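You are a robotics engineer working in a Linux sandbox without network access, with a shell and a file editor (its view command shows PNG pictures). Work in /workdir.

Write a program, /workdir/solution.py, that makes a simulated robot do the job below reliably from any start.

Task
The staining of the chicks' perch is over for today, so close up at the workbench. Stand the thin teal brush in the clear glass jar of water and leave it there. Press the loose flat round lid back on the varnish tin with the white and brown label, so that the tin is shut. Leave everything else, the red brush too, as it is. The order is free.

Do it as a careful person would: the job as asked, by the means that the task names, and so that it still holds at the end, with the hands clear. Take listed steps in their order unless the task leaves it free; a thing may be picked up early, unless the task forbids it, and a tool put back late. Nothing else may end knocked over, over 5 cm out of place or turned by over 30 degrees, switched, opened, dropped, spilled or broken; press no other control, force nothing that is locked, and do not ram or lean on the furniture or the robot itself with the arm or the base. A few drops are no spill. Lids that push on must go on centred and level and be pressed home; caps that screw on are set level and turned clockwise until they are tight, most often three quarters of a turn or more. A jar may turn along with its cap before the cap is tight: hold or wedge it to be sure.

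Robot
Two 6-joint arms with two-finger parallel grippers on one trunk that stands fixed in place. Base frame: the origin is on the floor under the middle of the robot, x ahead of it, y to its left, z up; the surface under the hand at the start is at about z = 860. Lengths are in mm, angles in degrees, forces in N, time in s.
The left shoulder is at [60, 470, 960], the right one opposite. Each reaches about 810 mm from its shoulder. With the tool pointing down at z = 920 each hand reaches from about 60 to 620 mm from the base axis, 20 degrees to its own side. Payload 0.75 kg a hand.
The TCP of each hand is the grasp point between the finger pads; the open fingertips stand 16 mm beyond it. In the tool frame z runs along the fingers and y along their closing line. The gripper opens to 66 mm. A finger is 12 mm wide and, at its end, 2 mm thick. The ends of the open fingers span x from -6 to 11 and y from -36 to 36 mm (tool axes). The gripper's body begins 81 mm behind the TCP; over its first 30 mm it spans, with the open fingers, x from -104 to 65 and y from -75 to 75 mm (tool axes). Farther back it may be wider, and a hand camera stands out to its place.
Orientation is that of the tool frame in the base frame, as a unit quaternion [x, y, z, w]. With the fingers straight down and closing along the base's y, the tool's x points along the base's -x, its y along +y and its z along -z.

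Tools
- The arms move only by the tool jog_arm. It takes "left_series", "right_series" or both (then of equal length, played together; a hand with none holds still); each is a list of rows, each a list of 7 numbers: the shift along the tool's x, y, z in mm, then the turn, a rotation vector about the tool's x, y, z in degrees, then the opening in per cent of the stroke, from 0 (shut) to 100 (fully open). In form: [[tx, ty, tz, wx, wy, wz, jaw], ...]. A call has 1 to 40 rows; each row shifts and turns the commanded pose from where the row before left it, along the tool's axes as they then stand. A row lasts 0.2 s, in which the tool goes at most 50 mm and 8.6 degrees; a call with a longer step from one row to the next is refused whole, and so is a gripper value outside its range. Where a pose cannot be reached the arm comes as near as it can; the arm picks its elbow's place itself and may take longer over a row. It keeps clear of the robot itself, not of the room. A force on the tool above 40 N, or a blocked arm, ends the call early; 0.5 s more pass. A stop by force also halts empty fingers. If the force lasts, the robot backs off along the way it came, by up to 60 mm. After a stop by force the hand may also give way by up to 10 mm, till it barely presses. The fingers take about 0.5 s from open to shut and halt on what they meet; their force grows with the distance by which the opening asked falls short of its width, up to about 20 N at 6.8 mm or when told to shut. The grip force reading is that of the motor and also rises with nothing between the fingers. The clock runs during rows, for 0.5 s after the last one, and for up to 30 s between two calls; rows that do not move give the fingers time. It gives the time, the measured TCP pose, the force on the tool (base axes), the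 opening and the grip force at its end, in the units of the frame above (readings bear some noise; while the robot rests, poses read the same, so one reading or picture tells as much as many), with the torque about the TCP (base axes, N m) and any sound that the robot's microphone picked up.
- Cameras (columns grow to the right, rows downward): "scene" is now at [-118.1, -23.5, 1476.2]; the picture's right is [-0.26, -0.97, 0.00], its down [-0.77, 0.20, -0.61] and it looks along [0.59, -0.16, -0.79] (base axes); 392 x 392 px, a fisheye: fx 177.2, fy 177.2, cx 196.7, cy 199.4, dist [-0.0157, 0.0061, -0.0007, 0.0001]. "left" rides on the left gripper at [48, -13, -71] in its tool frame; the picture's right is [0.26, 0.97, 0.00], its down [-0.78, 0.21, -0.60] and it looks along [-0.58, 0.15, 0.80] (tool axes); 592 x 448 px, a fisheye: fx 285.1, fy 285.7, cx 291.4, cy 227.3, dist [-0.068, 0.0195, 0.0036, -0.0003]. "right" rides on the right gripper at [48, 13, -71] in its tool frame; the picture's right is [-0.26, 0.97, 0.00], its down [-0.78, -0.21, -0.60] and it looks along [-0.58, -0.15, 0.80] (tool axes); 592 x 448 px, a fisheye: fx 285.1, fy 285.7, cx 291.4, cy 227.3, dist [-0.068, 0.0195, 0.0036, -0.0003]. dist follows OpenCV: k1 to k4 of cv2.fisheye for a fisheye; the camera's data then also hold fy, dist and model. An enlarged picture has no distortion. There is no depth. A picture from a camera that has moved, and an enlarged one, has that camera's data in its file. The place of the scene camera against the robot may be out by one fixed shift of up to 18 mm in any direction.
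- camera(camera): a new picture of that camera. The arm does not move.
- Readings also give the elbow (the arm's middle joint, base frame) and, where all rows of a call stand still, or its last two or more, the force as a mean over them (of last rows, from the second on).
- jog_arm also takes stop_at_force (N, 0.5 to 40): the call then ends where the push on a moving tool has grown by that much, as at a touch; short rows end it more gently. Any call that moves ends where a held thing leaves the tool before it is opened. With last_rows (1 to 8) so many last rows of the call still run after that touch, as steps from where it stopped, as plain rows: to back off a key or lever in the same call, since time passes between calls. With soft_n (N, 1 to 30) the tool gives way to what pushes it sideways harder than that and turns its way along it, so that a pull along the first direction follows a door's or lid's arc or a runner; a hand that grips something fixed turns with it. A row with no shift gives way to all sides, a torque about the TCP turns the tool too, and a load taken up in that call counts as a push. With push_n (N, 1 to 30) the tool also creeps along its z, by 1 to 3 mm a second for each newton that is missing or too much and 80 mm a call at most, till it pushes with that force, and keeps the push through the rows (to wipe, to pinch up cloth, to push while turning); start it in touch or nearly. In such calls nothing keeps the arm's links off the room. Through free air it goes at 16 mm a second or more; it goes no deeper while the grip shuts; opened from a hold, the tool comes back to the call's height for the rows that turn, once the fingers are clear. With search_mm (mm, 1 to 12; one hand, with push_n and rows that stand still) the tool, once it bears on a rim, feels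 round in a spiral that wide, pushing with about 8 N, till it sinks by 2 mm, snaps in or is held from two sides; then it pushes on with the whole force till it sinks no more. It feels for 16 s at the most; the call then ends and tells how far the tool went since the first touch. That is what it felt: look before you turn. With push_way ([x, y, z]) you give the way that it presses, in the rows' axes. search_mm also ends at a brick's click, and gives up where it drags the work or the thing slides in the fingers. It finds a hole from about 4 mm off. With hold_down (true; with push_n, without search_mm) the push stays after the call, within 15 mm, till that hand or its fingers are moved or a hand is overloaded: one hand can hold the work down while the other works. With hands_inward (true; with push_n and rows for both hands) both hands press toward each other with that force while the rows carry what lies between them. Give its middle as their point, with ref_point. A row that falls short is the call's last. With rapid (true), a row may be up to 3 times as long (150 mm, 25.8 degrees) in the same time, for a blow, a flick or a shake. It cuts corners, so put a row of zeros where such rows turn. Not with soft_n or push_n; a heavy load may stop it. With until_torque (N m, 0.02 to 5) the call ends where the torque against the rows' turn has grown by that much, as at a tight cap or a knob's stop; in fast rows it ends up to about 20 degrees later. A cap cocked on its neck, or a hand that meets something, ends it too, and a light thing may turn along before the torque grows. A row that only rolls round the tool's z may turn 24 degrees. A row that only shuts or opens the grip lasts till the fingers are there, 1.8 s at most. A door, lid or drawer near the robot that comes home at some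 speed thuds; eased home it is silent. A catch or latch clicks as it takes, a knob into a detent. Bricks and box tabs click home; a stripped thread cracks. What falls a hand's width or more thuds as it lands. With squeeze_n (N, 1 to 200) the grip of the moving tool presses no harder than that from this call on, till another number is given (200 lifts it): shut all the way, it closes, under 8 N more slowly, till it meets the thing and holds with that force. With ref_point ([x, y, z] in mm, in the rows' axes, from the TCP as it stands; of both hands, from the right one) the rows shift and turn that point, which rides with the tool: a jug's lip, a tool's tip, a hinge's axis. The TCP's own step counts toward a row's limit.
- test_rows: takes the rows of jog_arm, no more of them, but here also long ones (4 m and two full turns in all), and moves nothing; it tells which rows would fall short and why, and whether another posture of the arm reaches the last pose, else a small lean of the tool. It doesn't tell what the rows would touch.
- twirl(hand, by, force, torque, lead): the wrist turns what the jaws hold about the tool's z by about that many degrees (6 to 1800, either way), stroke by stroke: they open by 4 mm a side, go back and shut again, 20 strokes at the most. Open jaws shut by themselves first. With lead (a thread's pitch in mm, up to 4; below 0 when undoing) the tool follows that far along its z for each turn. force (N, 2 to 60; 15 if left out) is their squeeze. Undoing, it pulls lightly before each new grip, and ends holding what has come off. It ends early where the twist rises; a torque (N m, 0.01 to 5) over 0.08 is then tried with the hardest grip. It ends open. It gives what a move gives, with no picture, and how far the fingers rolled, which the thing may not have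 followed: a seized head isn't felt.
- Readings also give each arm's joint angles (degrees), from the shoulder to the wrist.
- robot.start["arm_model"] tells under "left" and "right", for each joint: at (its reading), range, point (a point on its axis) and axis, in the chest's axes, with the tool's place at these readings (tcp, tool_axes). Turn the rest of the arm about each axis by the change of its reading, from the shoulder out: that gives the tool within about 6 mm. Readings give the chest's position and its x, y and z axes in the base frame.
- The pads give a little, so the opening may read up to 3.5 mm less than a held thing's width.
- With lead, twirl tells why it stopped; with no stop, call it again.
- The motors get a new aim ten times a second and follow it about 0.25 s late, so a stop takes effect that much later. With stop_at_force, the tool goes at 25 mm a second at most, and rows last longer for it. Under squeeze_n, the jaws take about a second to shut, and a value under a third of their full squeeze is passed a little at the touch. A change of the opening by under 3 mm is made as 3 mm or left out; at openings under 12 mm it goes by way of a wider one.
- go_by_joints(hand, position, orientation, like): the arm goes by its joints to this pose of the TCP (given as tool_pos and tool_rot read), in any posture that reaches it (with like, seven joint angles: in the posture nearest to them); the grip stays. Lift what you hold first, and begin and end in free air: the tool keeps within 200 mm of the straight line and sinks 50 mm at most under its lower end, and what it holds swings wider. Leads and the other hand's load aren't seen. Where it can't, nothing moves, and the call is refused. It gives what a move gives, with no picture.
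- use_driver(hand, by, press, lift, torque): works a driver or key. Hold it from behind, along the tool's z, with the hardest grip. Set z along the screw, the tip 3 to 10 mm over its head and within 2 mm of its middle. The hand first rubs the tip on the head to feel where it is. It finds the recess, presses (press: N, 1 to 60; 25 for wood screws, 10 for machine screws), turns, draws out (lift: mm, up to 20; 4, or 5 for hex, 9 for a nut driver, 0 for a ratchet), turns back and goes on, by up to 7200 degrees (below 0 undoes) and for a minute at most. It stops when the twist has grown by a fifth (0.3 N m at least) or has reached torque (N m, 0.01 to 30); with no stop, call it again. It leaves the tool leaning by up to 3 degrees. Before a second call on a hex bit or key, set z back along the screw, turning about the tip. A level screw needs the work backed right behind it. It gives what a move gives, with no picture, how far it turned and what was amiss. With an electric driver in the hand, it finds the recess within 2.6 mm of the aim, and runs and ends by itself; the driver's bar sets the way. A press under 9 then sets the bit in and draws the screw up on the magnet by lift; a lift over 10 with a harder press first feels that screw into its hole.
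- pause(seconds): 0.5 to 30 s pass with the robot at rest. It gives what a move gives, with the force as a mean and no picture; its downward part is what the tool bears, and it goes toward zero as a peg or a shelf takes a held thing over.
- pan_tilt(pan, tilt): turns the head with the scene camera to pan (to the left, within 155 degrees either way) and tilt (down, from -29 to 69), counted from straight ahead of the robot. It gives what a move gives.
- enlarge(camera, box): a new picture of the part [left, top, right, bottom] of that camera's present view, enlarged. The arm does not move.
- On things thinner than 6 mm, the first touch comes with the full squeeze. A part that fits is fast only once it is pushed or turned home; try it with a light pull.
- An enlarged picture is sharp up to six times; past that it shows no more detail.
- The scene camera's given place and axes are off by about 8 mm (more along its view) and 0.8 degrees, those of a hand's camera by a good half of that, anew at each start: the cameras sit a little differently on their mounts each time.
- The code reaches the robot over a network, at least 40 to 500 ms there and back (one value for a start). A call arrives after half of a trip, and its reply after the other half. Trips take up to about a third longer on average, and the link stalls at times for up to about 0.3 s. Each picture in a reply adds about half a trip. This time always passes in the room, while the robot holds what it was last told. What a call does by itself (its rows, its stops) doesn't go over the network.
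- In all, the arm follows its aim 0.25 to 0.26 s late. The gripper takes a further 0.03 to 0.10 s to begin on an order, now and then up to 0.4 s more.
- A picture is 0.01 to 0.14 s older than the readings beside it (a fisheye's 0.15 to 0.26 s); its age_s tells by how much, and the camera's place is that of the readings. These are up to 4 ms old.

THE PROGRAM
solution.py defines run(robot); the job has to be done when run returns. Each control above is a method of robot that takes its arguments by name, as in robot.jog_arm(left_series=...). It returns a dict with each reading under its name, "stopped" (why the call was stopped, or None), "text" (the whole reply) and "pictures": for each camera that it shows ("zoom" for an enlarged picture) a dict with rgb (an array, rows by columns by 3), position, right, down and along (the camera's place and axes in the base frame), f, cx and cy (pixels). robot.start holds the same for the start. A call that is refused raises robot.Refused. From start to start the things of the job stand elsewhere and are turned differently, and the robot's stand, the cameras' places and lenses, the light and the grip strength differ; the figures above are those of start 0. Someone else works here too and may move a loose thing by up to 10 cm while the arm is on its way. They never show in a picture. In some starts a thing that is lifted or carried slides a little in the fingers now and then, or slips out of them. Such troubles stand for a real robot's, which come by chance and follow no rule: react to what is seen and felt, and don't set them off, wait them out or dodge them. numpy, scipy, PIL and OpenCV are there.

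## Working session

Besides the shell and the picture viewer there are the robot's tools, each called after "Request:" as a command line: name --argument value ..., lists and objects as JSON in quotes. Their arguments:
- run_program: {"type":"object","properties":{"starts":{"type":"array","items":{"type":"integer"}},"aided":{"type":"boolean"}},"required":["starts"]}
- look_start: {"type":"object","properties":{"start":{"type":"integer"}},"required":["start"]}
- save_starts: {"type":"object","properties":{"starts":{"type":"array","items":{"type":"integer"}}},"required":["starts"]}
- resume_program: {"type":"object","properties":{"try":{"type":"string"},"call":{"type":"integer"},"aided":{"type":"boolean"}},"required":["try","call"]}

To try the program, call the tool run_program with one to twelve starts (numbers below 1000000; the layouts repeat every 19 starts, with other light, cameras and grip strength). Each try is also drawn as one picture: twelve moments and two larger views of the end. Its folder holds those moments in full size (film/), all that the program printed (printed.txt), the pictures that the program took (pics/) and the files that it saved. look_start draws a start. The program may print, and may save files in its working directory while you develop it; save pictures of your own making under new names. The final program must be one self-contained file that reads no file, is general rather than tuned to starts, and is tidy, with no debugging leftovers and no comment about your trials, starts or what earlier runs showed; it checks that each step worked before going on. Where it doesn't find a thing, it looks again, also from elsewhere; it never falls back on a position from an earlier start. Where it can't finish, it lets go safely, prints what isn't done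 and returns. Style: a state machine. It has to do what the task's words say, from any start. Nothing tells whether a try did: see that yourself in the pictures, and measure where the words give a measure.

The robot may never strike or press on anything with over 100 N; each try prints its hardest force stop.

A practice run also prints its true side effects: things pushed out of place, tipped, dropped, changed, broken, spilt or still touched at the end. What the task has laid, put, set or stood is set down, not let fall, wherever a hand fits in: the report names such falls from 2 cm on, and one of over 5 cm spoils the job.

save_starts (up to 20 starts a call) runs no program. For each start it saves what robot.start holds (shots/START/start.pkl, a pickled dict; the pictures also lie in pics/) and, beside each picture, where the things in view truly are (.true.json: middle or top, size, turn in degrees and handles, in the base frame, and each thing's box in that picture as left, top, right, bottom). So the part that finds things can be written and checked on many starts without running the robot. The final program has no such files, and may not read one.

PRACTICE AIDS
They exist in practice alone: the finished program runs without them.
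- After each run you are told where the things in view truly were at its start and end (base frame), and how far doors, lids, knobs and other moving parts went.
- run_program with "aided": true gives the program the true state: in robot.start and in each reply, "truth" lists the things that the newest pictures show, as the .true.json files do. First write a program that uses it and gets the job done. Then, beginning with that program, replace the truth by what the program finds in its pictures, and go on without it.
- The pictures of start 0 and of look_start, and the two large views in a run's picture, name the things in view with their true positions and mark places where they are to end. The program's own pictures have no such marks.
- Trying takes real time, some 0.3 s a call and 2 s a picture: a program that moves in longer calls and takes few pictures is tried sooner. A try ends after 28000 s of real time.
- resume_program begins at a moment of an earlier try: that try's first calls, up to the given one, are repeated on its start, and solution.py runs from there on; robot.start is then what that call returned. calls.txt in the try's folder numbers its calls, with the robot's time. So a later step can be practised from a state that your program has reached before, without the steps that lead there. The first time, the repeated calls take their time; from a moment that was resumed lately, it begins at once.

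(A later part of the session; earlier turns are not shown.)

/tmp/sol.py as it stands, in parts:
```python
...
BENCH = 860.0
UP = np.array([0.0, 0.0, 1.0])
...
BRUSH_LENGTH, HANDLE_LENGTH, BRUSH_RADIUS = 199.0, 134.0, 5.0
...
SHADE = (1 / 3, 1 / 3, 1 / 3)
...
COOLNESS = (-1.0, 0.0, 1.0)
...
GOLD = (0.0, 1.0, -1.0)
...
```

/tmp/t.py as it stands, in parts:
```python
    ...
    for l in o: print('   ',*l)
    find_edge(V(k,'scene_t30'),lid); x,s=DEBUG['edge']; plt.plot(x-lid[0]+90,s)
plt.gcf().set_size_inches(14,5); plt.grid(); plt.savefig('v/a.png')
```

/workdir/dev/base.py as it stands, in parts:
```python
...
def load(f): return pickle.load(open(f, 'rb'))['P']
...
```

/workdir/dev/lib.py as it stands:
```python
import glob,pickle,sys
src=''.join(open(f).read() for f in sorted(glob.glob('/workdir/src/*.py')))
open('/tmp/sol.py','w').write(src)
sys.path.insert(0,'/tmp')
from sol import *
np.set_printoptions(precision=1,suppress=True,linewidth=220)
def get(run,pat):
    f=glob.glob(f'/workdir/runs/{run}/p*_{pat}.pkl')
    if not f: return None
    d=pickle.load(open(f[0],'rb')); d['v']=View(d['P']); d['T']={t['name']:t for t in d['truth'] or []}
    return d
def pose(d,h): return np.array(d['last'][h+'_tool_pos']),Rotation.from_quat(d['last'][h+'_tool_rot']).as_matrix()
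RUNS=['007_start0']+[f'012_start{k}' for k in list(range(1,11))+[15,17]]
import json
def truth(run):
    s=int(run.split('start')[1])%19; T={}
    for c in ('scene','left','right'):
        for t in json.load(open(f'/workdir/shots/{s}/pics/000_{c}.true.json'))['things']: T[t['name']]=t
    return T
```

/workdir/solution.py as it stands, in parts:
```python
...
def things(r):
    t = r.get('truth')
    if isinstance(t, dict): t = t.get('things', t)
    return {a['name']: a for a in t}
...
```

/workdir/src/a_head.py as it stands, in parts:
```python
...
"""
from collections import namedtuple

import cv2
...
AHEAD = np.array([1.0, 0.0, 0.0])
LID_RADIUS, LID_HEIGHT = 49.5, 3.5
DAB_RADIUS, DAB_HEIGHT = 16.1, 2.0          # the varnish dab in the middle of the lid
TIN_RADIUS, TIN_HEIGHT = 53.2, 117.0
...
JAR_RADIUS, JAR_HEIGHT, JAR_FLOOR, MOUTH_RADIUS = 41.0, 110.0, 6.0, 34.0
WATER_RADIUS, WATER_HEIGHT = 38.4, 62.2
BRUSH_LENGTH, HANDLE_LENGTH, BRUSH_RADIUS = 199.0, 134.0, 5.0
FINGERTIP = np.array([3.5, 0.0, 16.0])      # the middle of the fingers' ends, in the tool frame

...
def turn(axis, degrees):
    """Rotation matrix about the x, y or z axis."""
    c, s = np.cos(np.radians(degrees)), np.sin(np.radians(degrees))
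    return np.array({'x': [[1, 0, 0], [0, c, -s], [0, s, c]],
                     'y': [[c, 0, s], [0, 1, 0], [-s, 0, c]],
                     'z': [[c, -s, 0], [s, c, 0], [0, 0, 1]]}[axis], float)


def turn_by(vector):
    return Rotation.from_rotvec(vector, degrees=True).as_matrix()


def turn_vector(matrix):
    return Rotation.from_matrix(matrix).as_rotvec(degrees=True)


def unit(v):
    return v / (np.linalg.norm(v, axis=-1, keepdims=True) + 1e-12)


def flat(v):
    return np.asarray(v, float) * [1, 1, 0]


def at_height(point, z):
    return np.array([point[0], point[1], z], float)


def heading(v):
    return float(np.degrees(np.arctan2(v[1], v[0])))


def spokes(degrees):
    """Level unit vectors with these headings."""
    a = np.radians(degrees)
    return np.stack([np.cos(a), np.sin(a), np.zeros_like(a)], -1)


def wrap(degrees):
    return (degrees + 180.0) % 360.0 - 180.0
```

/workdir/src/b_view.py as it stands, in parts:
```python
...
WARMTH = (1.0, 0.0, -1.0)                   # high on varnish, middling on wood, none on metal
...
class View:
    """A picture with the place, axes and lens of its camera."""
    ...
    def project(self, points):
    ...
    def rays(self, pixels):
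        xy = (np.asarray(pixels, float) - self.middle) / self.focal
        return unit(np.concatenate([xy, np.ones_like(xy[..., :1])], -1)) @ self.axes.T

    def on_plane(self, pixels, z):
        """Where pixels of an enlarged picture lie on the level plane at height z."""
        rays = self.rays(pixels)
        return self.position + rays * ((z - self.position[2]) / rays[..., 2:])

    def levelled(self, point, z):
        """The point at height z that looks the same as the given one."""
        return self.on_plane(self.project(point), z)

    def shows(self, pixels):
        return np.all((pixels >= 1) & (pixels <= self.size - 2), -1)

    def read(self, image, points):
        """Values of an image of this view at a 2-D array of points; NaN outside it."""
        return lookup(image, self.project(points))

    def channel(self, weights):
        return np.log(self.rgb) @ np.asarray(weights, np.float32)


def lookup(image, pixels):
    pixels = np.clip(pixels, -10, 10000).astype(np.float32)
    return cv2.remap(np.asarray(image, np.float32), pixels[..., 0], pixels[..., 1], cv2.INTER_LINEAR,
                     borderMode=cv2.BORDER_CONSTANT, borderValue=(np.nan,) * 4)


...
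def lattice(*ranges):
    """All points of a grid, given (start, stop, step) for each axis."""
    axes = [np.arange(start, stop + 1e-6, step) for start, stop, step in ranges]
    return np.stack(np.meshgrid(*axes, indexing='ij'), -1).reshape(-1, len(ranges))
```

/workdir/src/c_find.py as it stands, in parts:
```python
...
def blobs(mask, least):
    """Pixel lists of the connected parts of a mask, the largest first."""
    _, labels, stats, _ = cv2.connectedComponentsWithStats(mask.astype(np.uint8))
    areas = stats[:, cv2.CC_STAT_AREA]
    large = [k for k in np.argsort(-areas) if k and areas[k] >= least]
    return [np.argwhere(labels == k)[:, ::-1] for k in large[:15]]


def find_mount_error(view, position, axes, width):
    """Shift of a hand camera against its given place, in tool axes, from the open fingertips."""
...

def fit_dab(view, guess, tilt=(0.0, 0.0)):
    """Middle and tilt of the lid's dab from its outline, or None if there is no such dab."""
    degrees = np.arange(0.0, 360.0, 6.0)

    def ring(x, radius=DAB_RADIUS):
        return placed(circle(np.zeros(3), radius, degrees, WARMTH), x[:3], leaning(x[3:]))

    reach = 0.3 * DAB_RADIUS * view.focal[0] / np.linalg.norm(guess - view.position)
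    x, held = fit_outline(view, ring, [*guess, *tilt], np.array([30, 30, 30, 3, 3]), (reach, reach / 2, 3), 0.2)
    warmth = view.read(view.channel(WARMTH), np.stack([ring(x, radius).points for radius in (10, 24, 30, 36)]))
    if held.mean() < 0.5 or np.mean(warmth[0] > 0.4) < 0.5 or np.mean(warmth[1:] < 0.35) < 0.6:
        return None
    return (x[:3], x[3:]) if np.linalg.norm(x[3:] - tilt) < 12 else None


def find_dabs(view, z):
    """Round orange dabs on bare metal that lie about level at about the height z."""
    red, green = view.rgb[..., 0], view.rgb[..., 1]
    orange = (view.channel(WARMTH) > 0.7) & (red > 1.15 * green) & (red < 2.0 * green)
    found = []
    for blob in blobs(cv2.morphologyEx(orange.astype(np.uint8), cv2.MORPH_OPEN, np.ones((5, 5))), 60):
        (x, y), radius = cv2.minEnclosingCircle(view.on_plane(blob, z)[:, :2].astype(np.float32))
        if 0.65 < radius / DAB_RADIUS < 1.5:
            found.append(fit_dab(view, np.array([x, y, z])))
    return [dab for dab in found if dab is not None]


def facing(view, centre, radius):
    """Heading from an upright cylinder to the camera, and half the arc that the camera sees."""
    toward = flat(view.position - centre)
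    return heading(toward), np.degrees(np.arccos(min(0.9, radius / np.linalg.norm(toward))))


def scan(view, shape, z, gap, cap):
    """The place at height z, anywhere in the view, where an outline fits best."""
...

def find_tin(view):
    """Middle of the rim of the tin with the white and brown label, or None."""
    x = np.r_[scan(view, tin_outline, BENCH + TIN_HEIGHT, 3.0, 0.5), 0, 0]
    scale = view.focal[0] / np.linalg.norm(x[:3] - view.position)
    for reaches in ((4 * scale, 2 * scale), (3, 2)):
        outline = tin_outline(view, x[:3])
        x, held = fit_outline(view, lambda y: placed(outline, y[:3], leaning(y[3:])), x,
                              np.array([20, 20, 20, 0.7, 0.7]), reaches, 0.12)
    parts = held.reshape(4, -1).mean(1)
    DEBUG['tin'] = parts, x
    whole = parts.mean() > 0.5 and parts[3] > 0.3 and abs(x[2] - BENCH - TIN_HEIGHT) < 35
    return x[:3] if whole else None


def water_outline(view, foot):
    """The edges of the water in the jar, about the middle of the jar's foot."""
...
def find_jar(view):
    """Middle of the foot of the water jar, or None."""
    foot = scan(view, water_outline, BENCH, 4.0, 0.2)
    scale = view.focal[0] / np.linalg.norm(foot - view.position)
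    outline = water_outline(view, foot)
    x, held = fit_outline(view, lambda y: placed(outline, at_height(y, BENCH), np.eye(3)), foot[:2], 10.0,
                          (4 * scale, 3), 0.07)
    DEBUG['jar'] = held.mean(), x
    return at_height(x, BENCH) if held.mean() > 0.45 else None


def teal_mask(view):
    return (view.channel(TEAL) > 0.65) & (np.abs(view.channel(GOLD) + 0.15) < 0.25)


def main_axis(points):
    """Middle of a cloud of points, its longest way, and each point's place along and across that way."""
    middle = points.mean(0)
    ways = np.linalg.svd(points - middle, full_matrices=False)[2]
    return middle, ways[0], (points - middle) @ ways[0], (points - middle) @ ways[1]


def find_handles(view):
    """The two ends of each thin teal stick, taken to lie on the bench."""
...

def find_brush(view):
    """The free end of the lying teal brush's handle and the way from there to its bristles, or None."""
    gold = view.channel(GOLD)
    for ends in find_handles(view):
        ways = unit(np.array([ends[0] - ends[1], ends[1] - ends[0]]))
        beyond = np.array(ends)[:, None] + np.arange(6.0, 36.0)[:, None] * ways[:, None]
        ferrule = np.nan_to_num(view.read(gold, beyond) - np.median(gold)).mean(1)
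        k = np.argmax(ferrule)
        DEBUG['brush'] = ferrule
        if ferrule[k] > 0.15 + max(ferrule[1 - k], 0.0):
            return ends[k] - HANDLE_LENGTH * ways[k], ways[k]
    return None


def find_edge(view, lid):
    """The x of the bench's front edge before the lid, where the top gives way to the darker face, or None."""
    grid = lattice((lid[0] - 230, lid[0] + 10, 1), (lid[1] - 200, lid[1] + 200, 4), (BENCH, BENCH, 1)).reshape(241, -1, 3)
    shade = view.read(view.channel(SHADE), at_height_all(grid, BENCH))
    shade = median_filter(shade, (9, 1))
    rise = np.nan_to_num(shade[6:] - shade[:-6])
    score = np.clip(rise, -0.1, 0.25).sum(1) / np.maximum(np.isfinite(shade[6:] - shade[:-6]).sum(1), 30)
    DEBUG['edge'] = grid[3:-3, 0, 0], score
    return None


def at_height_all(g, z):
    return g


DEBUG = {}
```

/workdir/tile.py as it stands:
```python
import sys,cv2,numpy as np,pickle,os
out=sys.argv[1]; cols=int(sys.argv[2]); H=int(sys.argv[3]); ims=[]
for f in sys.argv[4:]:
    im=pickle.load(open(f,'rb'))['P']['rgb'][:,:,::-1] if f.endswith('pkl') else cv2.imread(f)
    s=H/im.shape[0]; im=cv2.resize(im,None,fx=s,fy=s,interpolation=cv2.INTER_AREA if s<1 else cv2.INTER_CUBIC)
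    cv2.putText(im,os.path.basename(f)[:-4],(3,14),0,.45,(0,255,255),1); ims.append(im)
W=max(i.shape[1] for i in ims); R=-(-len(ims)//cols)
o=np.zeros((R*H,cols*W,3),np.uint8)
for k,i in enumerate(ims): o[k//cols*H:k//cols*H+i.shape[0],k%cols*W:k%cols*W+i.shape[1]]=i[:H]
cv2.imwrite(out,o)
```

```bash
cd /workdir && sed -i '/import matplotlib/d; s/plt.plot(x-lid\[0\]+90,s)/print("    edge",[(int(x[i]-lid[0]+90),round(s[i].item(),2)) for i in range(5,len(s)-5) if s[i]==s[i-5:i+6].max() and s[i]>0.04])/; /plt.gcf/d' /tmp/t.py && python /tmp/t.py
```

```text
007_start0 dab [[0.5, -0.2, -0.8]] 0.24
    ([-3.0, 1.7, 3.7], 0.94) (None, 0.42) (None, 0.38) ([-1.5, 0.8, 1.6], 0.97)
    (None, 0.39) ([0.7, 0.2], 0.69) ([0.7, -0.1], 0.55) ([0.0, 0.0], 0.7)
    None ([1.1, 0.6], -1, [0.0, 0.20000000298023224]) ([-0.3, 2.1], 0, [0.0, 0.20000000298023224]) ([-1.0, -0.6], 0, [0.20000000298023224, 0.0])
    edge [(-21, 0.25), (-20, 0.25), (-5, 0.06), (12, 0.22), (90, 0.07)]
012_start1 dab [[0.7, -0.0, -1.1]] 0.24
    (None, 0.4) ([1.0, 0.4, -0.7], 0.98) (None, 0.25) ([-0.5, -0.0, 0.6], 1.0)
    (None, 0.44) ([0.7, -0.0], 0.61) ([1.3, -0.3], 0.84) ([0.0, -0.1], 0.83)
    None ([3.5, 2.5], 0, [0.0, 0.6000000238418579]) ([3.2, 3.7], 0, [-0.0, 0.6000000238418579]) ([1.7, 2.2], 0, [0.0, 0.699999988079071])
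    edge [(-24, 0.22), (11, 0.23)]
012_start2 dab [[1.0, -0.3, -1.6]] 0.29
    ([-4.3, 1.4, 4.7], 0.93) (None, 0.43) (None, 0.43) ([-0.9, 0.4, 1.1], 1.0)
    (None, 0.34) ([0.8, 0.3], 0.77) ([0.9, 0.2], 0.61) ([0.0, 0.0], 0.73)
    None None ([1.0, -1.0], 0, [0.0, 0.20000000298023224]) None
    edge [(-23, 0.25), (-22, 0.25), (-21, 0.25), (-6, 0.07), (12, 0.23), (89, 0.07)]
012_start3 dab [[2.1, -0.6, -3.1]] 0.28
    ([-3.1, 1.3, 3.8], 0.94) ([-7.7, 2.5, 9.1], 0.66) (None, 0.31) ([-1.7, 0.5, 1.6], 0.98)
    (None, 0.39) ([1.0, 0.6], 0.84) ([1.3, -0.0], 0.56) ([0.1, 0.2], 0.73)
    None ([-1.0, -0.2], 0, [0.30000001192092896, -0.10000000149011612]) ([-0.9, -0.7], 0, [0.0, 0.20000000298023224]) ([-1.0, 0.8], 0, [-0.0, 0.30000001192092896])
    edge [(-21, 0.23), (-2, 0.06), (11, 0.23)]
012_start4 dab [[1.5, -0.6, -2.2]] 0.29
    ([-2.9, 1.4, 3.6], 0.98) (None, 0.4) (None, 0.34) ([-1.0, 0.4, 0.9], 1.0)
    ([186.5, -481.6], 0.45) ([0.8, 0.4], 0.75) (None, 0.33) ([0.0, -0.0], 0.69)
    None ([2.8, 0.2], 0, [-0.0, 1.0]) ([3.6, 1.0], 0, [-0.0, 1.0]) ([2.0, 0.1], 0, [-0.0, 1.0])
    edge [(-21, 0.25), (-20, 0.25), (-19, 0.25), (-5, 0.07), (12, 0.22), (90, 0.08)]
012_start5 dab [[-0.6, 0.1, 0.9]] 0.23
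    ([-2.4, 0.8, 2.9], 0.97) ([-1.9, 0.7, 2.4], 0.66) (None, 0.3) ([-0.9, 0.3, 0.7], 1.0)
    (None, 0.39) ([0.7, 0.5], 0.75) ([0.8, 0.5], 0.8) ([0.1, -0.0], 0.8)
    None ([1.3, 1.2], 0, [-0.0, 0.4000000059604645]) ([1.5, 1.5], 0, [-0.0, 0.4000000059604645]) ([0.6, 0.0], 0, [0.0, 0.4000000059604645])
    edge [(-20, 0.22), (-5, 0.05), (9, 0.23)]
012_start6 dab [[1.1, -0.1, -1.6]] 0.22
    ([-3.1, 1.0, 3.6], 0.98) ([-0.9, 1.1, 1.6], 0.64) (None, 0.3) ([-0.4, 0.1, 0.3], 1.0)
    (None, 0.42) ([0.8, 0.5], 0.77) (None, 0.39) ([-0.0, -0.1], 0.73)
    None ([-0.8, 1.8], -1, [0.30000001192092896, -0.10000000149011612]) ([-2.4, 1.0], -1, [0.4000000059604645, -0.0]) ([0.0, 2.6], 0, [-0.10000000149011612, 0.30000001192092896])
    edge [(-23, 0.22), (-2, 0.04), (10, 0.24)]
012_start7 dab [[2.0, -0.6, -2.6]] 0.28
    ([-3.8, 1.4, 4.0], 0.93) (None, 0.51) (None, 0.36) ([-0.9, 0.4, 0.9], 0.99)
    ([28.8, -263.6], 0.45) ([0.7, 0.0], 0.77) (None, 0.36) ([-0.1, -0.2], 0.73)
    None ([1.0, 1.7], -1, [-0.0, 0.30000001192092896]) ([1.3, 3.2], -1, [-0.0, 0.30000001192092896]) ([0.6, 0.4], -1, [0.30000001192092896, -0.0])
    edge [(-68, 0.17), (-12, 0.07), (11, 0.25), (45, 0.05)]
012_start8 dab [[0.0, -0.1, -0.1]] 0.2
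    (None, 0.46) ([-0.4, 0.5, 0.7], 0.95) (None, 0.23) ([-0.5, 0.1, 0.3], 0.97)
    (None, 0.28) ([0.6, 0.3], 0.73) ([0.7, 0.0], 0.84) ([0.3, 0.3], 0.73)
    None None ([1.4, -1.5], 1, [1.0, 0.0]) ([2.0, -1.7], 1, [1.0, 0.0])
    edge [(-23, 0.23), (12, 0.23)]
012_start9 dab [[0.9, -0.1, -1.2]] 0.18
    ([-3.9, 1.1, 4.3], 0.93) ([-7.0, 1.9, 7.7], 0.62) (None, 0.41) ([-1.1, 0.3, 1.2], 0.99)
    ([-36.8, -313.7], 0.45) ([0.2, 0.2], 0.8) ([0.3, 0.1], 0.89) ([0.1, -0.2], 0.72)
    None None None None
    edge [(-66, 0.14), (-60, 0.2), (-8, 0.05), (9, 0.25), (39, 0.12), (46, 0.12)]
012_start10 dab [[1.0, -0.4, -1.2]] 0.3
    ([-0.9, 0.4, 1.3], 0.95) (None, 0.43) (None, 0.31) ([-0.9, 0.3, 0.7], 0.99)
    (None, 0.38) ([0.5, 0.3], 0.72) (None, 0.39) ([-0.1, -0.2], 0.67)
    None ([2.2, -1.0], 0, [1.399999976158142, 0.10000000149011612]) ([1.7, -1.1], 0, [1.399999976158142, 0.10000000149011612]) ([2.1, -1.1], 0, [1.5, 0.10000000149011612])
    edge [(-19, 0.25), (-1, 0.09), (12, 0.22)]
012_start15 dab [[2.1, -0.7, -3.0]] 0.17
    ([-4.3, 1.1, 4.6], 0.93) ([-3.3, 1.1, 3.7], 0.93) (None, 0.32) ([-1.1, 0.4, 1.2], 0.99)
    (None, 0.39) ([0.8, -0.0], 0.8) ([0.8, -0.1], 0.89) ([0.1, -0.1], 0.75)
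    None ([2.5, -1.0], 0, [-0.0, 0.8999999761581421]) None ([1.5, -1.4], 0, [-0.0, 0.8999999761581421])
    edge [(-63, 0.22), (-11, 0.07), (11, 0.25), (44, 0.06), (67, 0.05)]
012_start17 dab [[0.2, -0.1, -0.4]] 0.2
    ([-4.3, 1.6, 4.2], 0.96) (None, 0.51) (None, 0.26) ([-1.4, 0.6, 1.4], 0.99)
    (None, 0.36) ([0.8, 0.3], 0.78) ([1.0, 0.4], 0.58) ([0.0, 0.0], 0.72)
    None ([-0.6, 0.4], 0, [0.0, 0.4000000059604645]) None ([-0.4, 1.1], 0, [0.0, 0.4000000059604645])
    edge [(-25, 0.25), (-24, 0.25), (-23, 0.25), (-3, 0.09), (12, 0.22), (56, 0.06)]
```

```bash
cd /workdir && cat > /tmp/t2.py <<'E'
import sys,time; sys.path.insert(0,'dev')
from lib import *
C=pickle.load(open('dev/camerr.pkl','rb'))
def V(k,pat):
    v=get(RUNS[k],pat)['v']; v.position=v.position+C[k,:3]; v.axes=turn_by(C[k,3:])@v.axes; return v
ims=[]
for k in (0,1,7,9):
    lid=truth(RUNS[k])['lid']['centre']; v=V(k,'scene_lid')
    g=lattice((lid[0]-170,lid[0]+60,.5),(lid[1]-100,lid[1]+100,.5),(860,860,1)).reshape(461,-1,3)
    im=np.nan_to_num(v.read(v.rgb,g)-12)[...,::-1].clip(0,255).astype(np.uint8); im[160,::4]=(0,0,255); ims.append(im[::-1,::-1])
cv2.imwrite('/tmp/b.png',np.hstack(ims))
E
python /tmp/t2.py; python tile.py /tmp/c.png 3 404 runs/008_start0/p*right_before.pkl runs/008_start0/p*right_around.pkl runs/012_start7/p*right_pinch.pkl; python -c "
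import cv2,numpy as np
a=cv2.imread('/tmp/b.png');b=cv2.imread('/tmp/c.png');w=min(a.shape[1],b.shape[1]);cv2.imwrite('/workdir/v/a.png',np.vstack([a[:,:w],b[:,:w]]))"; cat runs/008_start0/printed.txt | cut -c1-220
```

```text
right t 6.3 cmd [ 305. -140.  872.] err [1.5 3.4 7.4] rot [ 0.7 -0.5  0.1] F [2.5, 3.1, 10.2] w 0.0 16.4 None
right t 9.9 cmd [ 235. -140.  872.] err [9.5 2.4 7.4] rot [ 0.9 -1.3 -0.2] F [12.1, 11.6, 13.3] w 0.0 15.5 None
   dragged [([229.0, -142.0, 862.0], 0, [860.0, 864.0]), ([408.0, -257.0, 918.0], 0, [860.0, 977.0])] None
   clear [([226.0, -143.0, 862.0], 0, [860.0, 864.0]), ([408.0, -257.0, 918.0], 0, [860.0, 977.0])] None
right t 22.8 cmd [ 136. -143.  874.] err [0.  2.9 2.9] rot [ 0.8 -0.5 -0.5] F [-0.5, 3.4, 4.5] w 33.0 0.1 None
   before [([226.0, -143.0, 862.0], 0, [860.0, 864.0]), ([408.0, -257.0, 918.0], 0, [860.0, 977.0])] None
right t 25.8 cmd [ 178. -143.  871.] err [ 0.9  0.2 -0.6] rot [-0.  -0.6 -0.3] F [-2.4, 10.4, -3.3] w 33.0 0.0 None
   around [([228.0, -144.0, 862.0], 0, [860.0, 864.0]), ([408.0, -257.0, 918.0], 0, [860.0, 977.0])] None
right t 27.1 cmd [ 178. -143.  880.] err [ 1.8  1.4 -0.8] rot [ 0.1 -1.1  0.3] F [-0.7, 7.6, -2.6] w 7.0 19.7 None
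   shut [([234.0, -143.0, 871.0], 11, [859.0, 884.0]), ([408.0, -257.0, 918.0], 0, [860.0, 977.0])] None
right t 29.4 cmd [ 178. -143.  952.] err [ 2.1 -2.2 -8.2] rot [-1.3 -0.8 -0. ] F [1.4, -3.1, -10.2] w 2.4 20.0 None
   lifted [([229.0, -147.0, 924.0], 28, [897.0, 951.0]), ([408.0, -257.0, 918.0], 0, [860.0, 977.0])] None
right t 31.0 cmd [ 178. -143. 1032.] err [ 1.2 -4.   0.5] rot [ 0.1  0.  -0.2] F [3.3, -10.5, 0.3] w 2.4 19.7 None
right t 33.5 cmd [ 330. -257. 1018.] err [ 1.5  0.8 -1.4] rot [-0.2 -0.1 -0.3] F [2.7, 12.7, -6.7] w 2.4 20.4 None
   above [([385.0, -259.0, 1018.0], 2, [1015.0, 1022.0]), ([408.0, -257.0, 918.0], 0, [860.0, 977.0])] None
```

View /workdir/v/a.png

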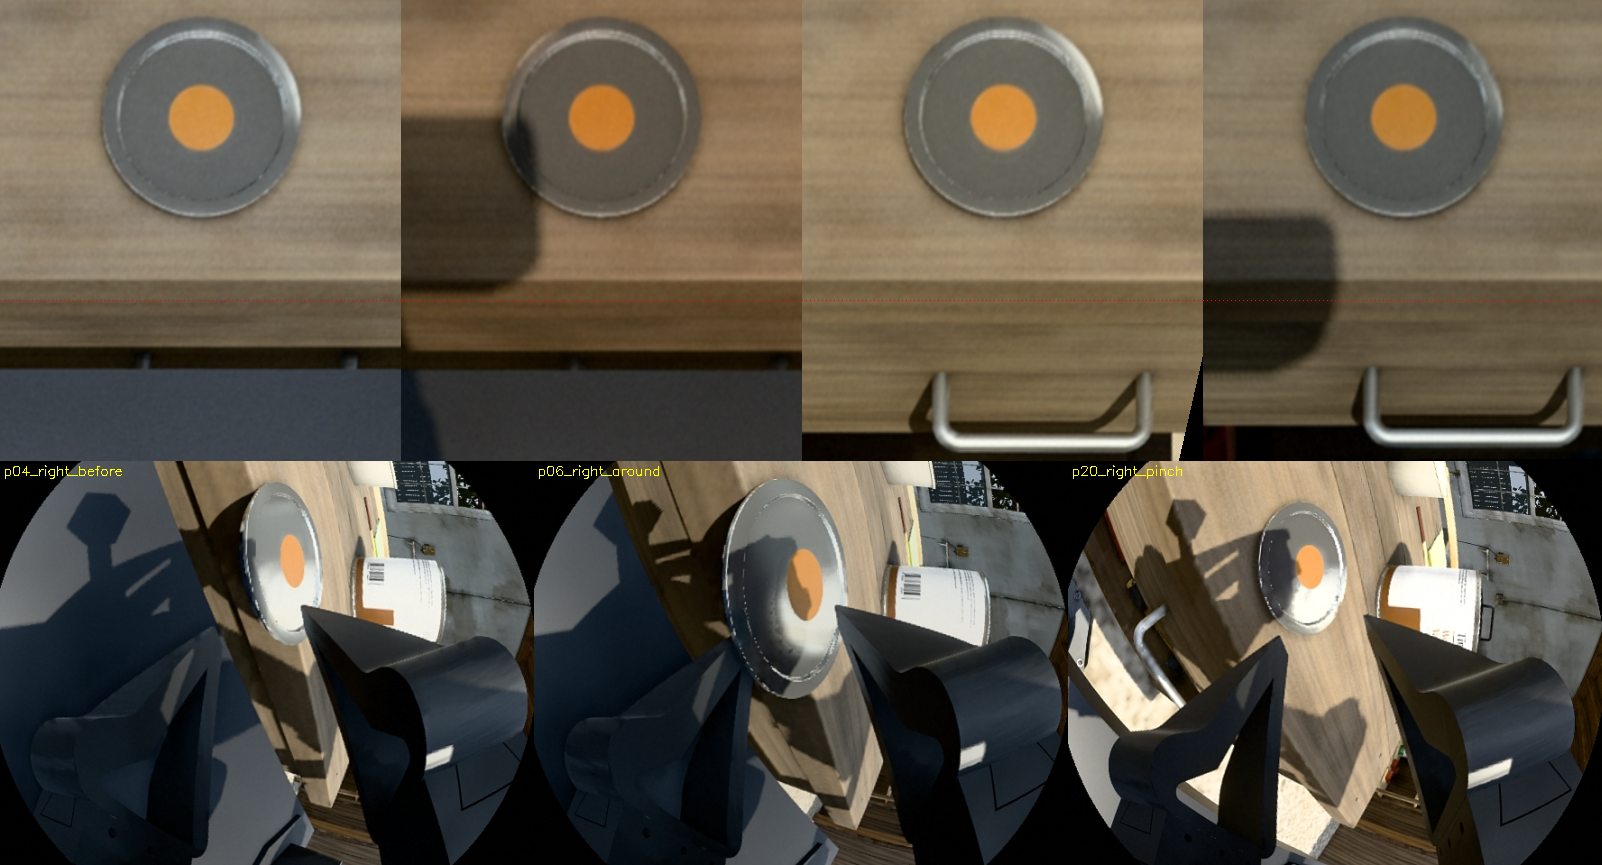

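```bash
cd /workdir && python - <<'E'
c=open('src/c_find.py').read()
c=c[:c.index('def find_brush')]+'''def find_brush(view):
    """The free end of the lying teal brush's handle and the way from there to its bristles, or None."""
    gold = view.channel(GOLD)
    for ends in find_handles(view):
        ways = unit(np.array([ends[0] - ends[1], ends[1] - ends[0]]))
        ferrule = []
        for end, way in zip(ends, ways):
            patch = end + lattice((6, 36, 1), (-6, 6, 1)) @ [way, np.cross(UP, way)]
            ferrule.append(np.nan_to_num(view.read(gold, patch.reshape(31, -1, 3)) - np.median(gold)).max(1).mean())
        k = np.argmax(ferrule)
        DEBUG['brush'] = np.array(ferrule, float)
        if ferrule[k] > 0.2 + max(ferrule[1 - k], 0.05):
            return ends[k] - HANDLE_LENGTH * ways[k], ways[k]
    return None


def find_edge(view, lid):
    """The x of the bench's front edge before the lid, where the top gives way to the darker face, or None."""
    grid = at_height(lid, BENCH) + lattice((-260, 20, 1), (-240, 240, 4), (0, 0, 1)).reshape(281, -1, 3)
    shade = view.read(view.channel(SHADE), grid)
    seen = np.isfinite(shade[6:] - shade[:-6])
    shade = median_filter(np.nan_to_num(shade), (9, 1))
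    rise = (shade[6:] - shade[:-6]) * seen
    steps = np.flatnonzero(np.clip(rise, -0.1, 0.2).sum(1) > 0.14 * np.maximum(seen.sum(1), 60))
    if not len(steps):
        return None
    near = np.arange(max(steps[-1] - 6, 0), steps[-1] + 1)
    return grid[3 + near[np.argmax(rise[near].mean(1))], 0, 0]


DEBUG = {}
'''
c=c.replace("held.mean() > 0.45 else","held.mean() > 0.52 else").replace("parts.mean() > 0.5 and","parts.mean() > 0.55 and")
open('src/c_find.py','w').write(c)
E
cat > /tmp/t.py <<'E'
import sys,time; sys.path.insert(0,'dev')
from lib import *
np.set_printoptions(precision=2)
C=pickle.load(open('dev/camerr.pkl','rb'))
def V(k,pat):
    v=get(RUNS[k],pat)['v']; v.position=v.position+C[k,:3]; v.axes=turn_by(C[k,3:])@v.axes; return v
r=lambda x,n=1:None if x is None else np.round(np.array(x,float),n).tolist()
for k,run in enumerate(RUNS):
    T=truth(run); lid=at_height(T['lid']['centre'],862)
    b=T['teal brush']; butt=b['centre']-99.5*spokes(b['yaw']); o=[]; J=[]
    for pat in ('scene_t-250','scene_t30','scene_t310',0):
        DEBUG['brush']=None
        x=find_brush(V(k,pat or 'scene_br')); o.append(r(DEBUG['brush']) if x is None else (round(wrap(heading(x[1])-b['yaw'])),r(DEBUG['brush'])))
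        v=V(k,pat or 'scene_jar'); find_jar(v); h,x=DEBUG['jar']; f=at_height(x,860); O=water_outline(v,f); px=v.project(f+O.points); m=px.mean(0)
        c=lookup(v.channel(COOLNESS),np.stack([m+(px-m)*s for s in (.8,1.3)])); sh=lookup(v.channel(SHADE),np.stack([m+(px-m)*s for s in (.3,.6,.8)]))
        J.append(r([h,np.mean(c[0]-c[1]>.12),np.median(c[0]-c[1]),np.ptp(np.percentile(sh,[10,90]))],2))
    print(run,*o,[find_edge(V(k,p),lid)-lid[0]+80 for p in ('scene_t-250','scene_t30')]); print('    ',*J)
E
python /tmp/t.py
```

```text
007_start0 None (-1, [0.0, 0.8]) (0, [0.0, 0.8]) (0, [1.1, 0.0]) [np.float64(0.0), np.float64(2.0)]
     [0.39, 0.62, 0.49, 1.53] [0.69, 1.0, 0.32, 0.33] [0.55, 0.62, nan, nan] [0.7, 0.97, 0.33, 0.32]
012_start1 None (0, [0.0, 1.0]) (0, [0.0, 0.8]) (0, [0.1, 1.2]) [np.float64(-1.0), np.float64(1.0)]
     [0.44, 0.56, 0.24, 1.59] [0.61, 0.75, nan, 0.3] [0.84, 1.0, 0.35, 0.29] [0.83, 0.97, 0.35, 0.31]
012_start2 None (0, [-0.0, 0.8]) (0, [0.0, 0.7]) (0, [0.0, 1.0]) [np.float64(-1.0), np.float64(0.0)]
     [0.34, 0.69, 0.38, 1.37] [0.77, 1.0, 0.37, 0.36] [0.61, 0.7, nan, 0.36] [0.73, 1.0, 0.38, 0.36]
012_start3 None (0, [1.0, -0.0]) (0, [0.0, 0.8]) (0, [-0.0, 1.3]) [np.float64(-1.0), np.float64(0.0)]
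     [0.39, 0.66, 0.4, 1.54] [0.84, 1.0, 0.35, 0.37] [0.56, 0.66, nan, nan] [0.73, 1.0, 0.34, 0.36]
012_start4 None (0, [-0.0, 1.1]) (0, [0.0, 1.1]) (0, [0.0, 1.3]) [np.float64(0.0), np.float64(1.0)]
     [0.45, 0.62, 0.34, 1.4] [0.75, 1.0, 0.33, 0.38] [0.33, 0.77, 0.24, 1.63] [0.69, 1.0, 0.33, 0.38]
012_start5 [0.1, -0.0] (0, [0.0, 0.8]) (0, [0.0, 0.7]) (0, [0.0, 1.1]) [np.float64(-1.0), np.float64(2.0)]
     [0.39, 0.73, 0.45, 1.39] [0.75, 1.0, 0.34, 0.36] [0.8, 1.0, 0.34, 0.36] [0.8, 1.0, 0.34, 0.35]
012_start6 None (-1, [1.0, -0.0]) (-1, [0.9, 0.0]) (0, [-0.0, 1.3]) [np.float64(-1.0), np.float64(2.0)]
     [0.42, 0.7, 0.49, 1.35] [0.77, 1.0, 0.34, 0.43] [0.39, 0.62, nan, 1.32] [0.73, 1.0, 0.35, 0.44]
012_start7 None (-1, [-0.0, 0.8]) (-1, [0.0, 0.7]) (-1, [1.2, 0.0]) [np.float64(-1.0), np.float64(1.0)]
     [0.45, 0.69, 0.3, 0.62] [0.77, 1.0, 0.34, 0.32] [0.36, 0.56, nan, nan] [0.73, 1.0, 0.35, 0.31]
012_start8 [0.0, -0.1] None (1, [1.1, 0.0]) (1, [1.2, 0.0]) [np.float64(-1.0), np.float64(1.0)]
     [0.28, 0.39, 0.05, 0.57] [0.73, 0.98, 0.32, 0.33] [0.84, 1.0, 0.31, 0.33] [0.73, 1.0, 0.33, 0.33]
012_start9 [0.0, -0.2] (0, [-0.0, 0.7]) (1, [-0.0, 0.6]) (1, [-0.0, 1.0]) [np.float64(-1.0), np.float64(1.0)]
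     [0.45, 0.58, 0.22, 0.78] [0.8, 0.98, 0.23, 0.5] [0.89, 0.98, 0.24, 0.5] [0.72, 0.97, 0.24, 0.5]
012_start10 None (0, [1.5, 0.1]) (0, [1.5, 0.1]) (0, [1.5, 0.1]) [np.float64(-1.0), np.float64(2.0)]
     [0.38, 0.62, 0.61, 1.29] [0.72, 1.0, 0.33, 0.38] [0.39, 0.77, 0.28, 1.43] [0.67, 1.0, 0.33, 0.37]
012_start15 None (0, [-0.0, 1.0]) None (0, [-0.0, 1.1]) [np.float64(-2.0), np.float64(0.0)]
     [0.39, 0.59, 0.54, 1.19] [0.8, 0.98, 0.33, 0.29] [0.89, 0.88, nan, 0.3] [0.75, 0.97, 0.33, 0.29]
012_start17 [-0.0, 0.0] (0, [0.0, 0.8]) None (0, [0.0, 1.1]) [np.float64(0.0), np.float64(2.0)]
     [0.36, 0.8, 0.25, 0.11] [0.78, 1.0, 0.34, 0.29] [0.58, 0.64, nan, nan] [0.72, 0.98, 0.34, 0.29]
```

```bash
cd /workdir && python - <<'E'
c=open('src/c_find.py').read()
c=c.replace("    DEBUG['tin'] = parts, x\n","").replace("        DEBUG['brush'] = np.array(ferrule, float)\n","").replace("\n\nDEBUG = {}\n","\n\n")
c=c.replace('''def find_tin(view):
    """Middle of the rim of the tin with the white and brown label, or None."""
    x = np.r_[scan(view, tin_outline, BENCH + TIN_HEIGHT, 3.0, 0.5), 0, 0]''','''def fit_tin(view):
    """Middle of the rim of the tin with the white and brown label, at the distance its size tells, or None."""
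    x = np.r_[scan(view, tin_outline, TIN_TOP, 3.0, 0.5), 0, 0]''')
c=c.replace('''abs(x[2] - BENCH - TIN_HEIGHT) < 35
    return x[:3] if whole else None
''','''abs(x[2] - TIN_TOP) < 35
    return x[:3] if whole else None


def find_tin(view):
    """Middle of the varnish tin as it stands on the bench, or None."""
    top = fit_tin(view)
    return None if top is None else view.levelled(top, TIN_TOP) - TIN_HEIGHT / 2 * UP
''')
c=c.replace('"""Middle of the foot of the water jar, or None."""','"""Middle of the water jar, or None."""')
c=c.replace('''    DEBUG['jar'] = held.mean(), x
    return at_height(x, BENCH) if held.mean() > 0.52 else None
''','''    border = view.project(at_height(x, BENCH) + outline.points)
    middle = border.mean(0)
    inside, outside = lookup(view.channel(COOLNESS), middle + np.multiply.outer([0.8, 1.3], border - middle))
    watery = held.mean() + np.mean(inside - outside > 0.12) > 1.33
    return at_height(x, BENCH + JAR_HEIGHT / 2) if watery else None
''')
c=c.replace('''"""The free end of the lying teal brush's handle and the way from there to its bristles, or None."""''','''"""The two ends of the lying teal brush, that of the handle first, or None."""''')
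c=c.replace("return ends[k] - HANDLE_LENGTH * ways[k], ways[k]","return ends[k] + np.outer([-HANDLE_LENGTH, BRUSH_LENGTH - HANDLE_LENGTH], ways[k])")
i=c.index('def find_dabs'); j=c.index('def facing')
c=c[:i]+'''def find_lid(view, z=BENCH + 40):
    """Middle of the lid, which lies about level at about the height z, from its round orange dab; or None."""
    red, green = view.rgb[..., 0], view.rgb[..., 1]
    orange = (view.channel(WARMTH) > 0.7) & (red > 1.15 * green) & (red < 2.0 * green)
    for blob in blobs(cv2.morphologyEx(orange.astype(np.uint8), cv2.MORPH_OPEN, np.ones((5, 5))), 60):
        (x, y), radius = cv2.minEnclosingCircle(view.on_plane(blob, z)[:, :2].astype(np.float32))
        lid = fit_dab(view, np.array([x, y, z])) if 0.65 < radius / DAB_RADIUS < 1.5 else None
        if lid is not None and BENCH - 35 < lid[2] < z + 120:
            return lid
    return None


'''+c[j:]
c=c.replace('''def fit_dab(view, guess, tilt=(0.0, 0.0)):
    """Middle and tilt of the lid's dab from its outline, or None if there is no such dab."""''','''def fit_dab(view, guess):
    """Middle of the lid's dab, at the distance its size tells; None if it is no dab on bare metal."""''')
c=c.replace("[*guess, *tilt]","[*guess, 0, 0]").replace("return (x[:3], x[3:]) if np.linalg.norm(x[3:] - tilt) < 12 else None","return x[:3] if np.linalg.norm(x[3:]) < 20 else None")
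c=c.replace('''def find_edge''','''def find_held_brush(view, collar, way):
    """Tip and direction of the hanging brush, given where its handle should end and point; or None."""
    start, end = view.project([collar - HANDLE_LENGTH * way, collar])
    scale = view.focal[0] / np.linalg.norm(collar - view.position)
    across = unit(end - start)[::-1] * [1, -1]
    parts = [blob for blob in blobs(teal_mask(view), 25) if abs((blob.mean(0) - end) @ across) < 60 * scale]
    if not parts:
        return None
    middle, line, along, _ = main_axis(np.concatenate(parts).astype(float))
    if np.ptp(along) < 30 * scale:
        return None
    ends = sorted(middle + np.outer([along.min(), along.max()], line), key=lambda pixel: pixel @ (end - start))
    upper, lower = view.rays(ends)
    normal = unit(np.cross(upper, lower))
    way = unit(way - (way @ normal) * normal)
    collar = view.position + ((collar - view.position) @ lower) * lower
    return collar + (BRUSH_LENGTH - HANDLE_LENGTH - BRUSH_RADIUS) * way, way


def brush_in_jar(view, jar):
    """Whether a teal handle rises from the jar's floor over its rim."""
    floor = lattice((-36, 36, 6), (-36, 36, 6), (0, 0, 1))
    tips = at_height(jar, BENCH + JAR_FLOOR) + floor[np.linalg.norm(floor, axis=1) < WATER_RADIUS, None]
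    rests = at_height(jar, JAR_TOP) + (MOUTH_RADIUS - BRUSH_RADIUS) * spokes(np.arange(0.0, 360.0, 5.0))
    handles = tips[:, :, None] + unit(rests - tips)[:, :, None] * np.linspace(85, BRUSH_LENGTH - 10, 15)[:, None]
    teal = cv2.dilate(teal_mask(view).astype(np.uint8), np.ones((3, 3)))
    return np.nan_to_num(view.read(teal, handles.reshape(-1, 15, 3))).mean(1).max() > 0.7


def find_edge''')
open('src/c_find.py','w').write(c)
a=open('src/a_head.py').read()
a=a.replace("FINGERTIP =","TIN_TOP, JAR_TOP = BENCH + TIN_HEIGHT, BENCH + JAR_HEIGHT\nFINGERTIP =").replace("from collections import namedtuple\n","from collections import Counter, namedtuple\nfrom enum import Enum\nfrom itertools import product\n")
a+='''def distance(a, b):
    return float(np.linalg.norm(np.asarray(a) - b, axis=-1).max())


def limited(v, length):
    return v * min(1.0, length / (np.linalg.norm(v) + 1e-9))


'''
open('src/a_head.py','w').write(a)
b=open('src/b_view.py').read()
b=b.replace("/ rays[..., 2:])","/ np.minimum(rays[..., 2:], -0.05))")
i=b.index('    def shows'); j=b.index('    def read'); b=b[:i]+b[j:]
open('src/b_view.py','w').write(b)
E
cat > src/d_arm.py <<'E'
# ---------------------------------------------------------------- the arms

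Pose = namedtuple('Pose', 'position axes')

JOINT_RANGE = np.array([[-170, -100, 6, -170, -100, -171], [170, 66, 172, 170, 121, 171]])
ELBOW = np.array([59.55, 0.0, 300.0])       # from the shoulder, with all joints at zero
FOREARM, HAND, WRIST_REACH, STROKE = 300.0, 200.0, 590.0, 66.0
TRAVEL_HEIGHT = TIN_TOP + 35
HAND_BOX = [140, 0, 440, 300]               # the part of a hand camera's picture around and beyond the fingertips


class Setback(Exception):
    """A step has not worked."""


def tool_axes(bearing, dip, roll=0.0):
    """Axes of a tool that points toward this heading and this far below the level."""
    return turn('z', bearing) @ turn('y', dip + 90) @ turn('z', roll)


def hand_boxes(opening):
    """Boxes in the tool frame that hold the gripper's body, its camera and its fingers."""
    y = opening / 2
    return np.array([[[-104, -75, -200], [65, 75, -81]], [[25, -30, -81], [65, 30, -58]],
                     [[-30, -y - 32, -81], [30, y + 32, -35]], [[-18, -y - 18, -35], [20, y + 18, -5]],
                     [[-6, -y - 6, -5], [11, y + 6, 16]]])


def clearance(pose, opening, points):
    """Least distance from the hand to the points."""
    local = ((points - pose.position) @ pose.axes)[:, None]
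    boxes = hand_boxes(opening)
    return np.linalg.norm(local - np.clip(local, boxes[:, 0], boxes[:, 1]), axis=-1).min(initial=1000.0)


def cylinder(middle, radius, height):
    """Points on the wall and the top of an upright cylinder."""
    ring = spokes(np.arange(0.0, 360.0, 10.0))
    wall = [radius * ring + z * UP for z in np.linspace(-height / 2, height / 2, 8)]
    return middle + np.concatenate([*wall, radius / 2 * ring + height / 2 * UP])


class Rig:
    """The link to the robot, with its latest readings and the sounds it has heard."""

    def __init__(self, robot):
        self.robot = robot
        self.readings = dict(robot.start)
        self.heard = ''

    def call(self, tool, **arguments):
        try:
            reply = getattr(self.robot, tool)(**arguments)
        except self.robot.Refused as refusal:
            raise Setback(f'{tool} was refused: {refusal}') from refusal
        self.readings.update(reply)
        self.heard += ' '.join(line for line in reply['text'].splitlines() if line.startswith('heard'))
        if reply.get('stopped'):
            raise Setback(f'{tool} was stopped: {reply["stopped"]}')
        return reply

    def enlarge(self, camera, box):
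        return View(self.call('enlarge', camera=camera, box=[int(edge) for edge in box])['pictures']['zoom'])


class Arm:
    """One arm with its gripper and camera."""

    def __init__(self, rig, name):
        self.rig, self.name = rig, name
        self.side = 1 if name == 'left' else -1
        self.shoulder = np.array([60.0, 470.0 * self.side, 960.0])
        self.opening = STROKE
        self.mount_error = None
        self.offset = np.zeros(3)           # where the readings put a place, less where the scene camera does
        self.load = None                    # points of the held thing, in the tool frame

    @property
    def pose(self):
        readings = self.rig.readings
        return Pose(np.array(readings[f'{self.name}_tool_pos'], float),
                    Rotation.from_quat(readings[f'{self.name}_tool_rot']).as_matrix())

    @property
    def joints(self):
        return np.delete(self.rig.readings[f'{self.name}_joint angles'], 2)

    @property
    def width(self):
        return self.rig.readings[f'{self.name}_width']

    def pose_at(self, joints):
        upper = turn('z', -self.side * joints[0]) @ turn('y', joints[1])
        fore = upper @ turn('y', joints[2])
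        axes = fore @ turn('z', -self.side * joints[3]) @ turn('y', joints[4]) @ turn('z', -self.side * joints[5])
        return Pose(self.shoulder + upper @ ELBOW + FOREARM * fore[:, 2] + HAND * axes[:, 2], axes)

    def joints_at(self, pose, bend):
        """Joint angles for a pose with the wrist bent this way (1 or -1); None if it is out of easy reach."""
        wrist = pose.position - HAND * pose.axes[:, 2] - self.shoulder
        span, upper = np.linalg.norm(wrist), np.linalg.norm(ELBOW)
        if span > WRIST_REACH or np.linalg.norm(flat(wrist)) < 130:
            return None
        rise, shoulder, elbow, crank = np.degrees(np.arccos([
            wrist[2] / span, (upper ** 2 + span ** 2 - FOREARM ** 2) / (2 * upper * span),
            (span ** 2 - upper ** 2 - FOREARM ** 2) / (2 * upper * FOREARM), ELBOW[2] / upper]))
        hand = (turn('z', heading(wrist)) @ turn('y', rise - shoulder + elbow)).T @ pose.axes
        joints = np.array([-self.side * heading(wrist), rise - shoulder - crank, elbow + crank,
                           -self.side * heading(bend * hand[:, 2]),
                           bend * np.degrees(np.arccos(np.clip(hand[2, 2], -1, 1))),
                           -self.side * heading(bend * hand[2] * [-1, 1, 0])])
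        usable = np.all(JOINT_RANGE[0] < joints) and np.all(joints < JOINT_RANGE[1]) and abs(joints[4]) > 12
        return joints if usable else None

    def posture(self, poses):
        """Joint angles at the first pose from which the arm can go on through the others, or None."""
        paths = [[self.joints_at(pose, bend) for pose in poses] for bend in (1, -1)]
        smooth = [path[0] for path in paths if all(joints is not None for joints in path)
                  and np.abs(np.diff(path, axis=0)).max(initial=0) < 60]
        return min(smooth, key=lambda joints: abs(joints[3]), default=None)

    def lowest(self, joints):
        """Height of the lowest point of the hand and its load."""
        points = [corner for box in hand_boxes(self.opening) for corner in product(*box.T)]
        points += [] if self.load is None else list(self.load)
        pose = self.pose_at(joints)
        return pose.position[2] + (np.array(points) @ pose.axes[2]).min()

    def raised(self, joints):
        """This posture, lifted at the shoulder until the hand is above everything on the bench."""
        while self.lowest(joints) < TRAVEL_HEIGHT and joints[1] > JOINT_RANGE[0, 1]:
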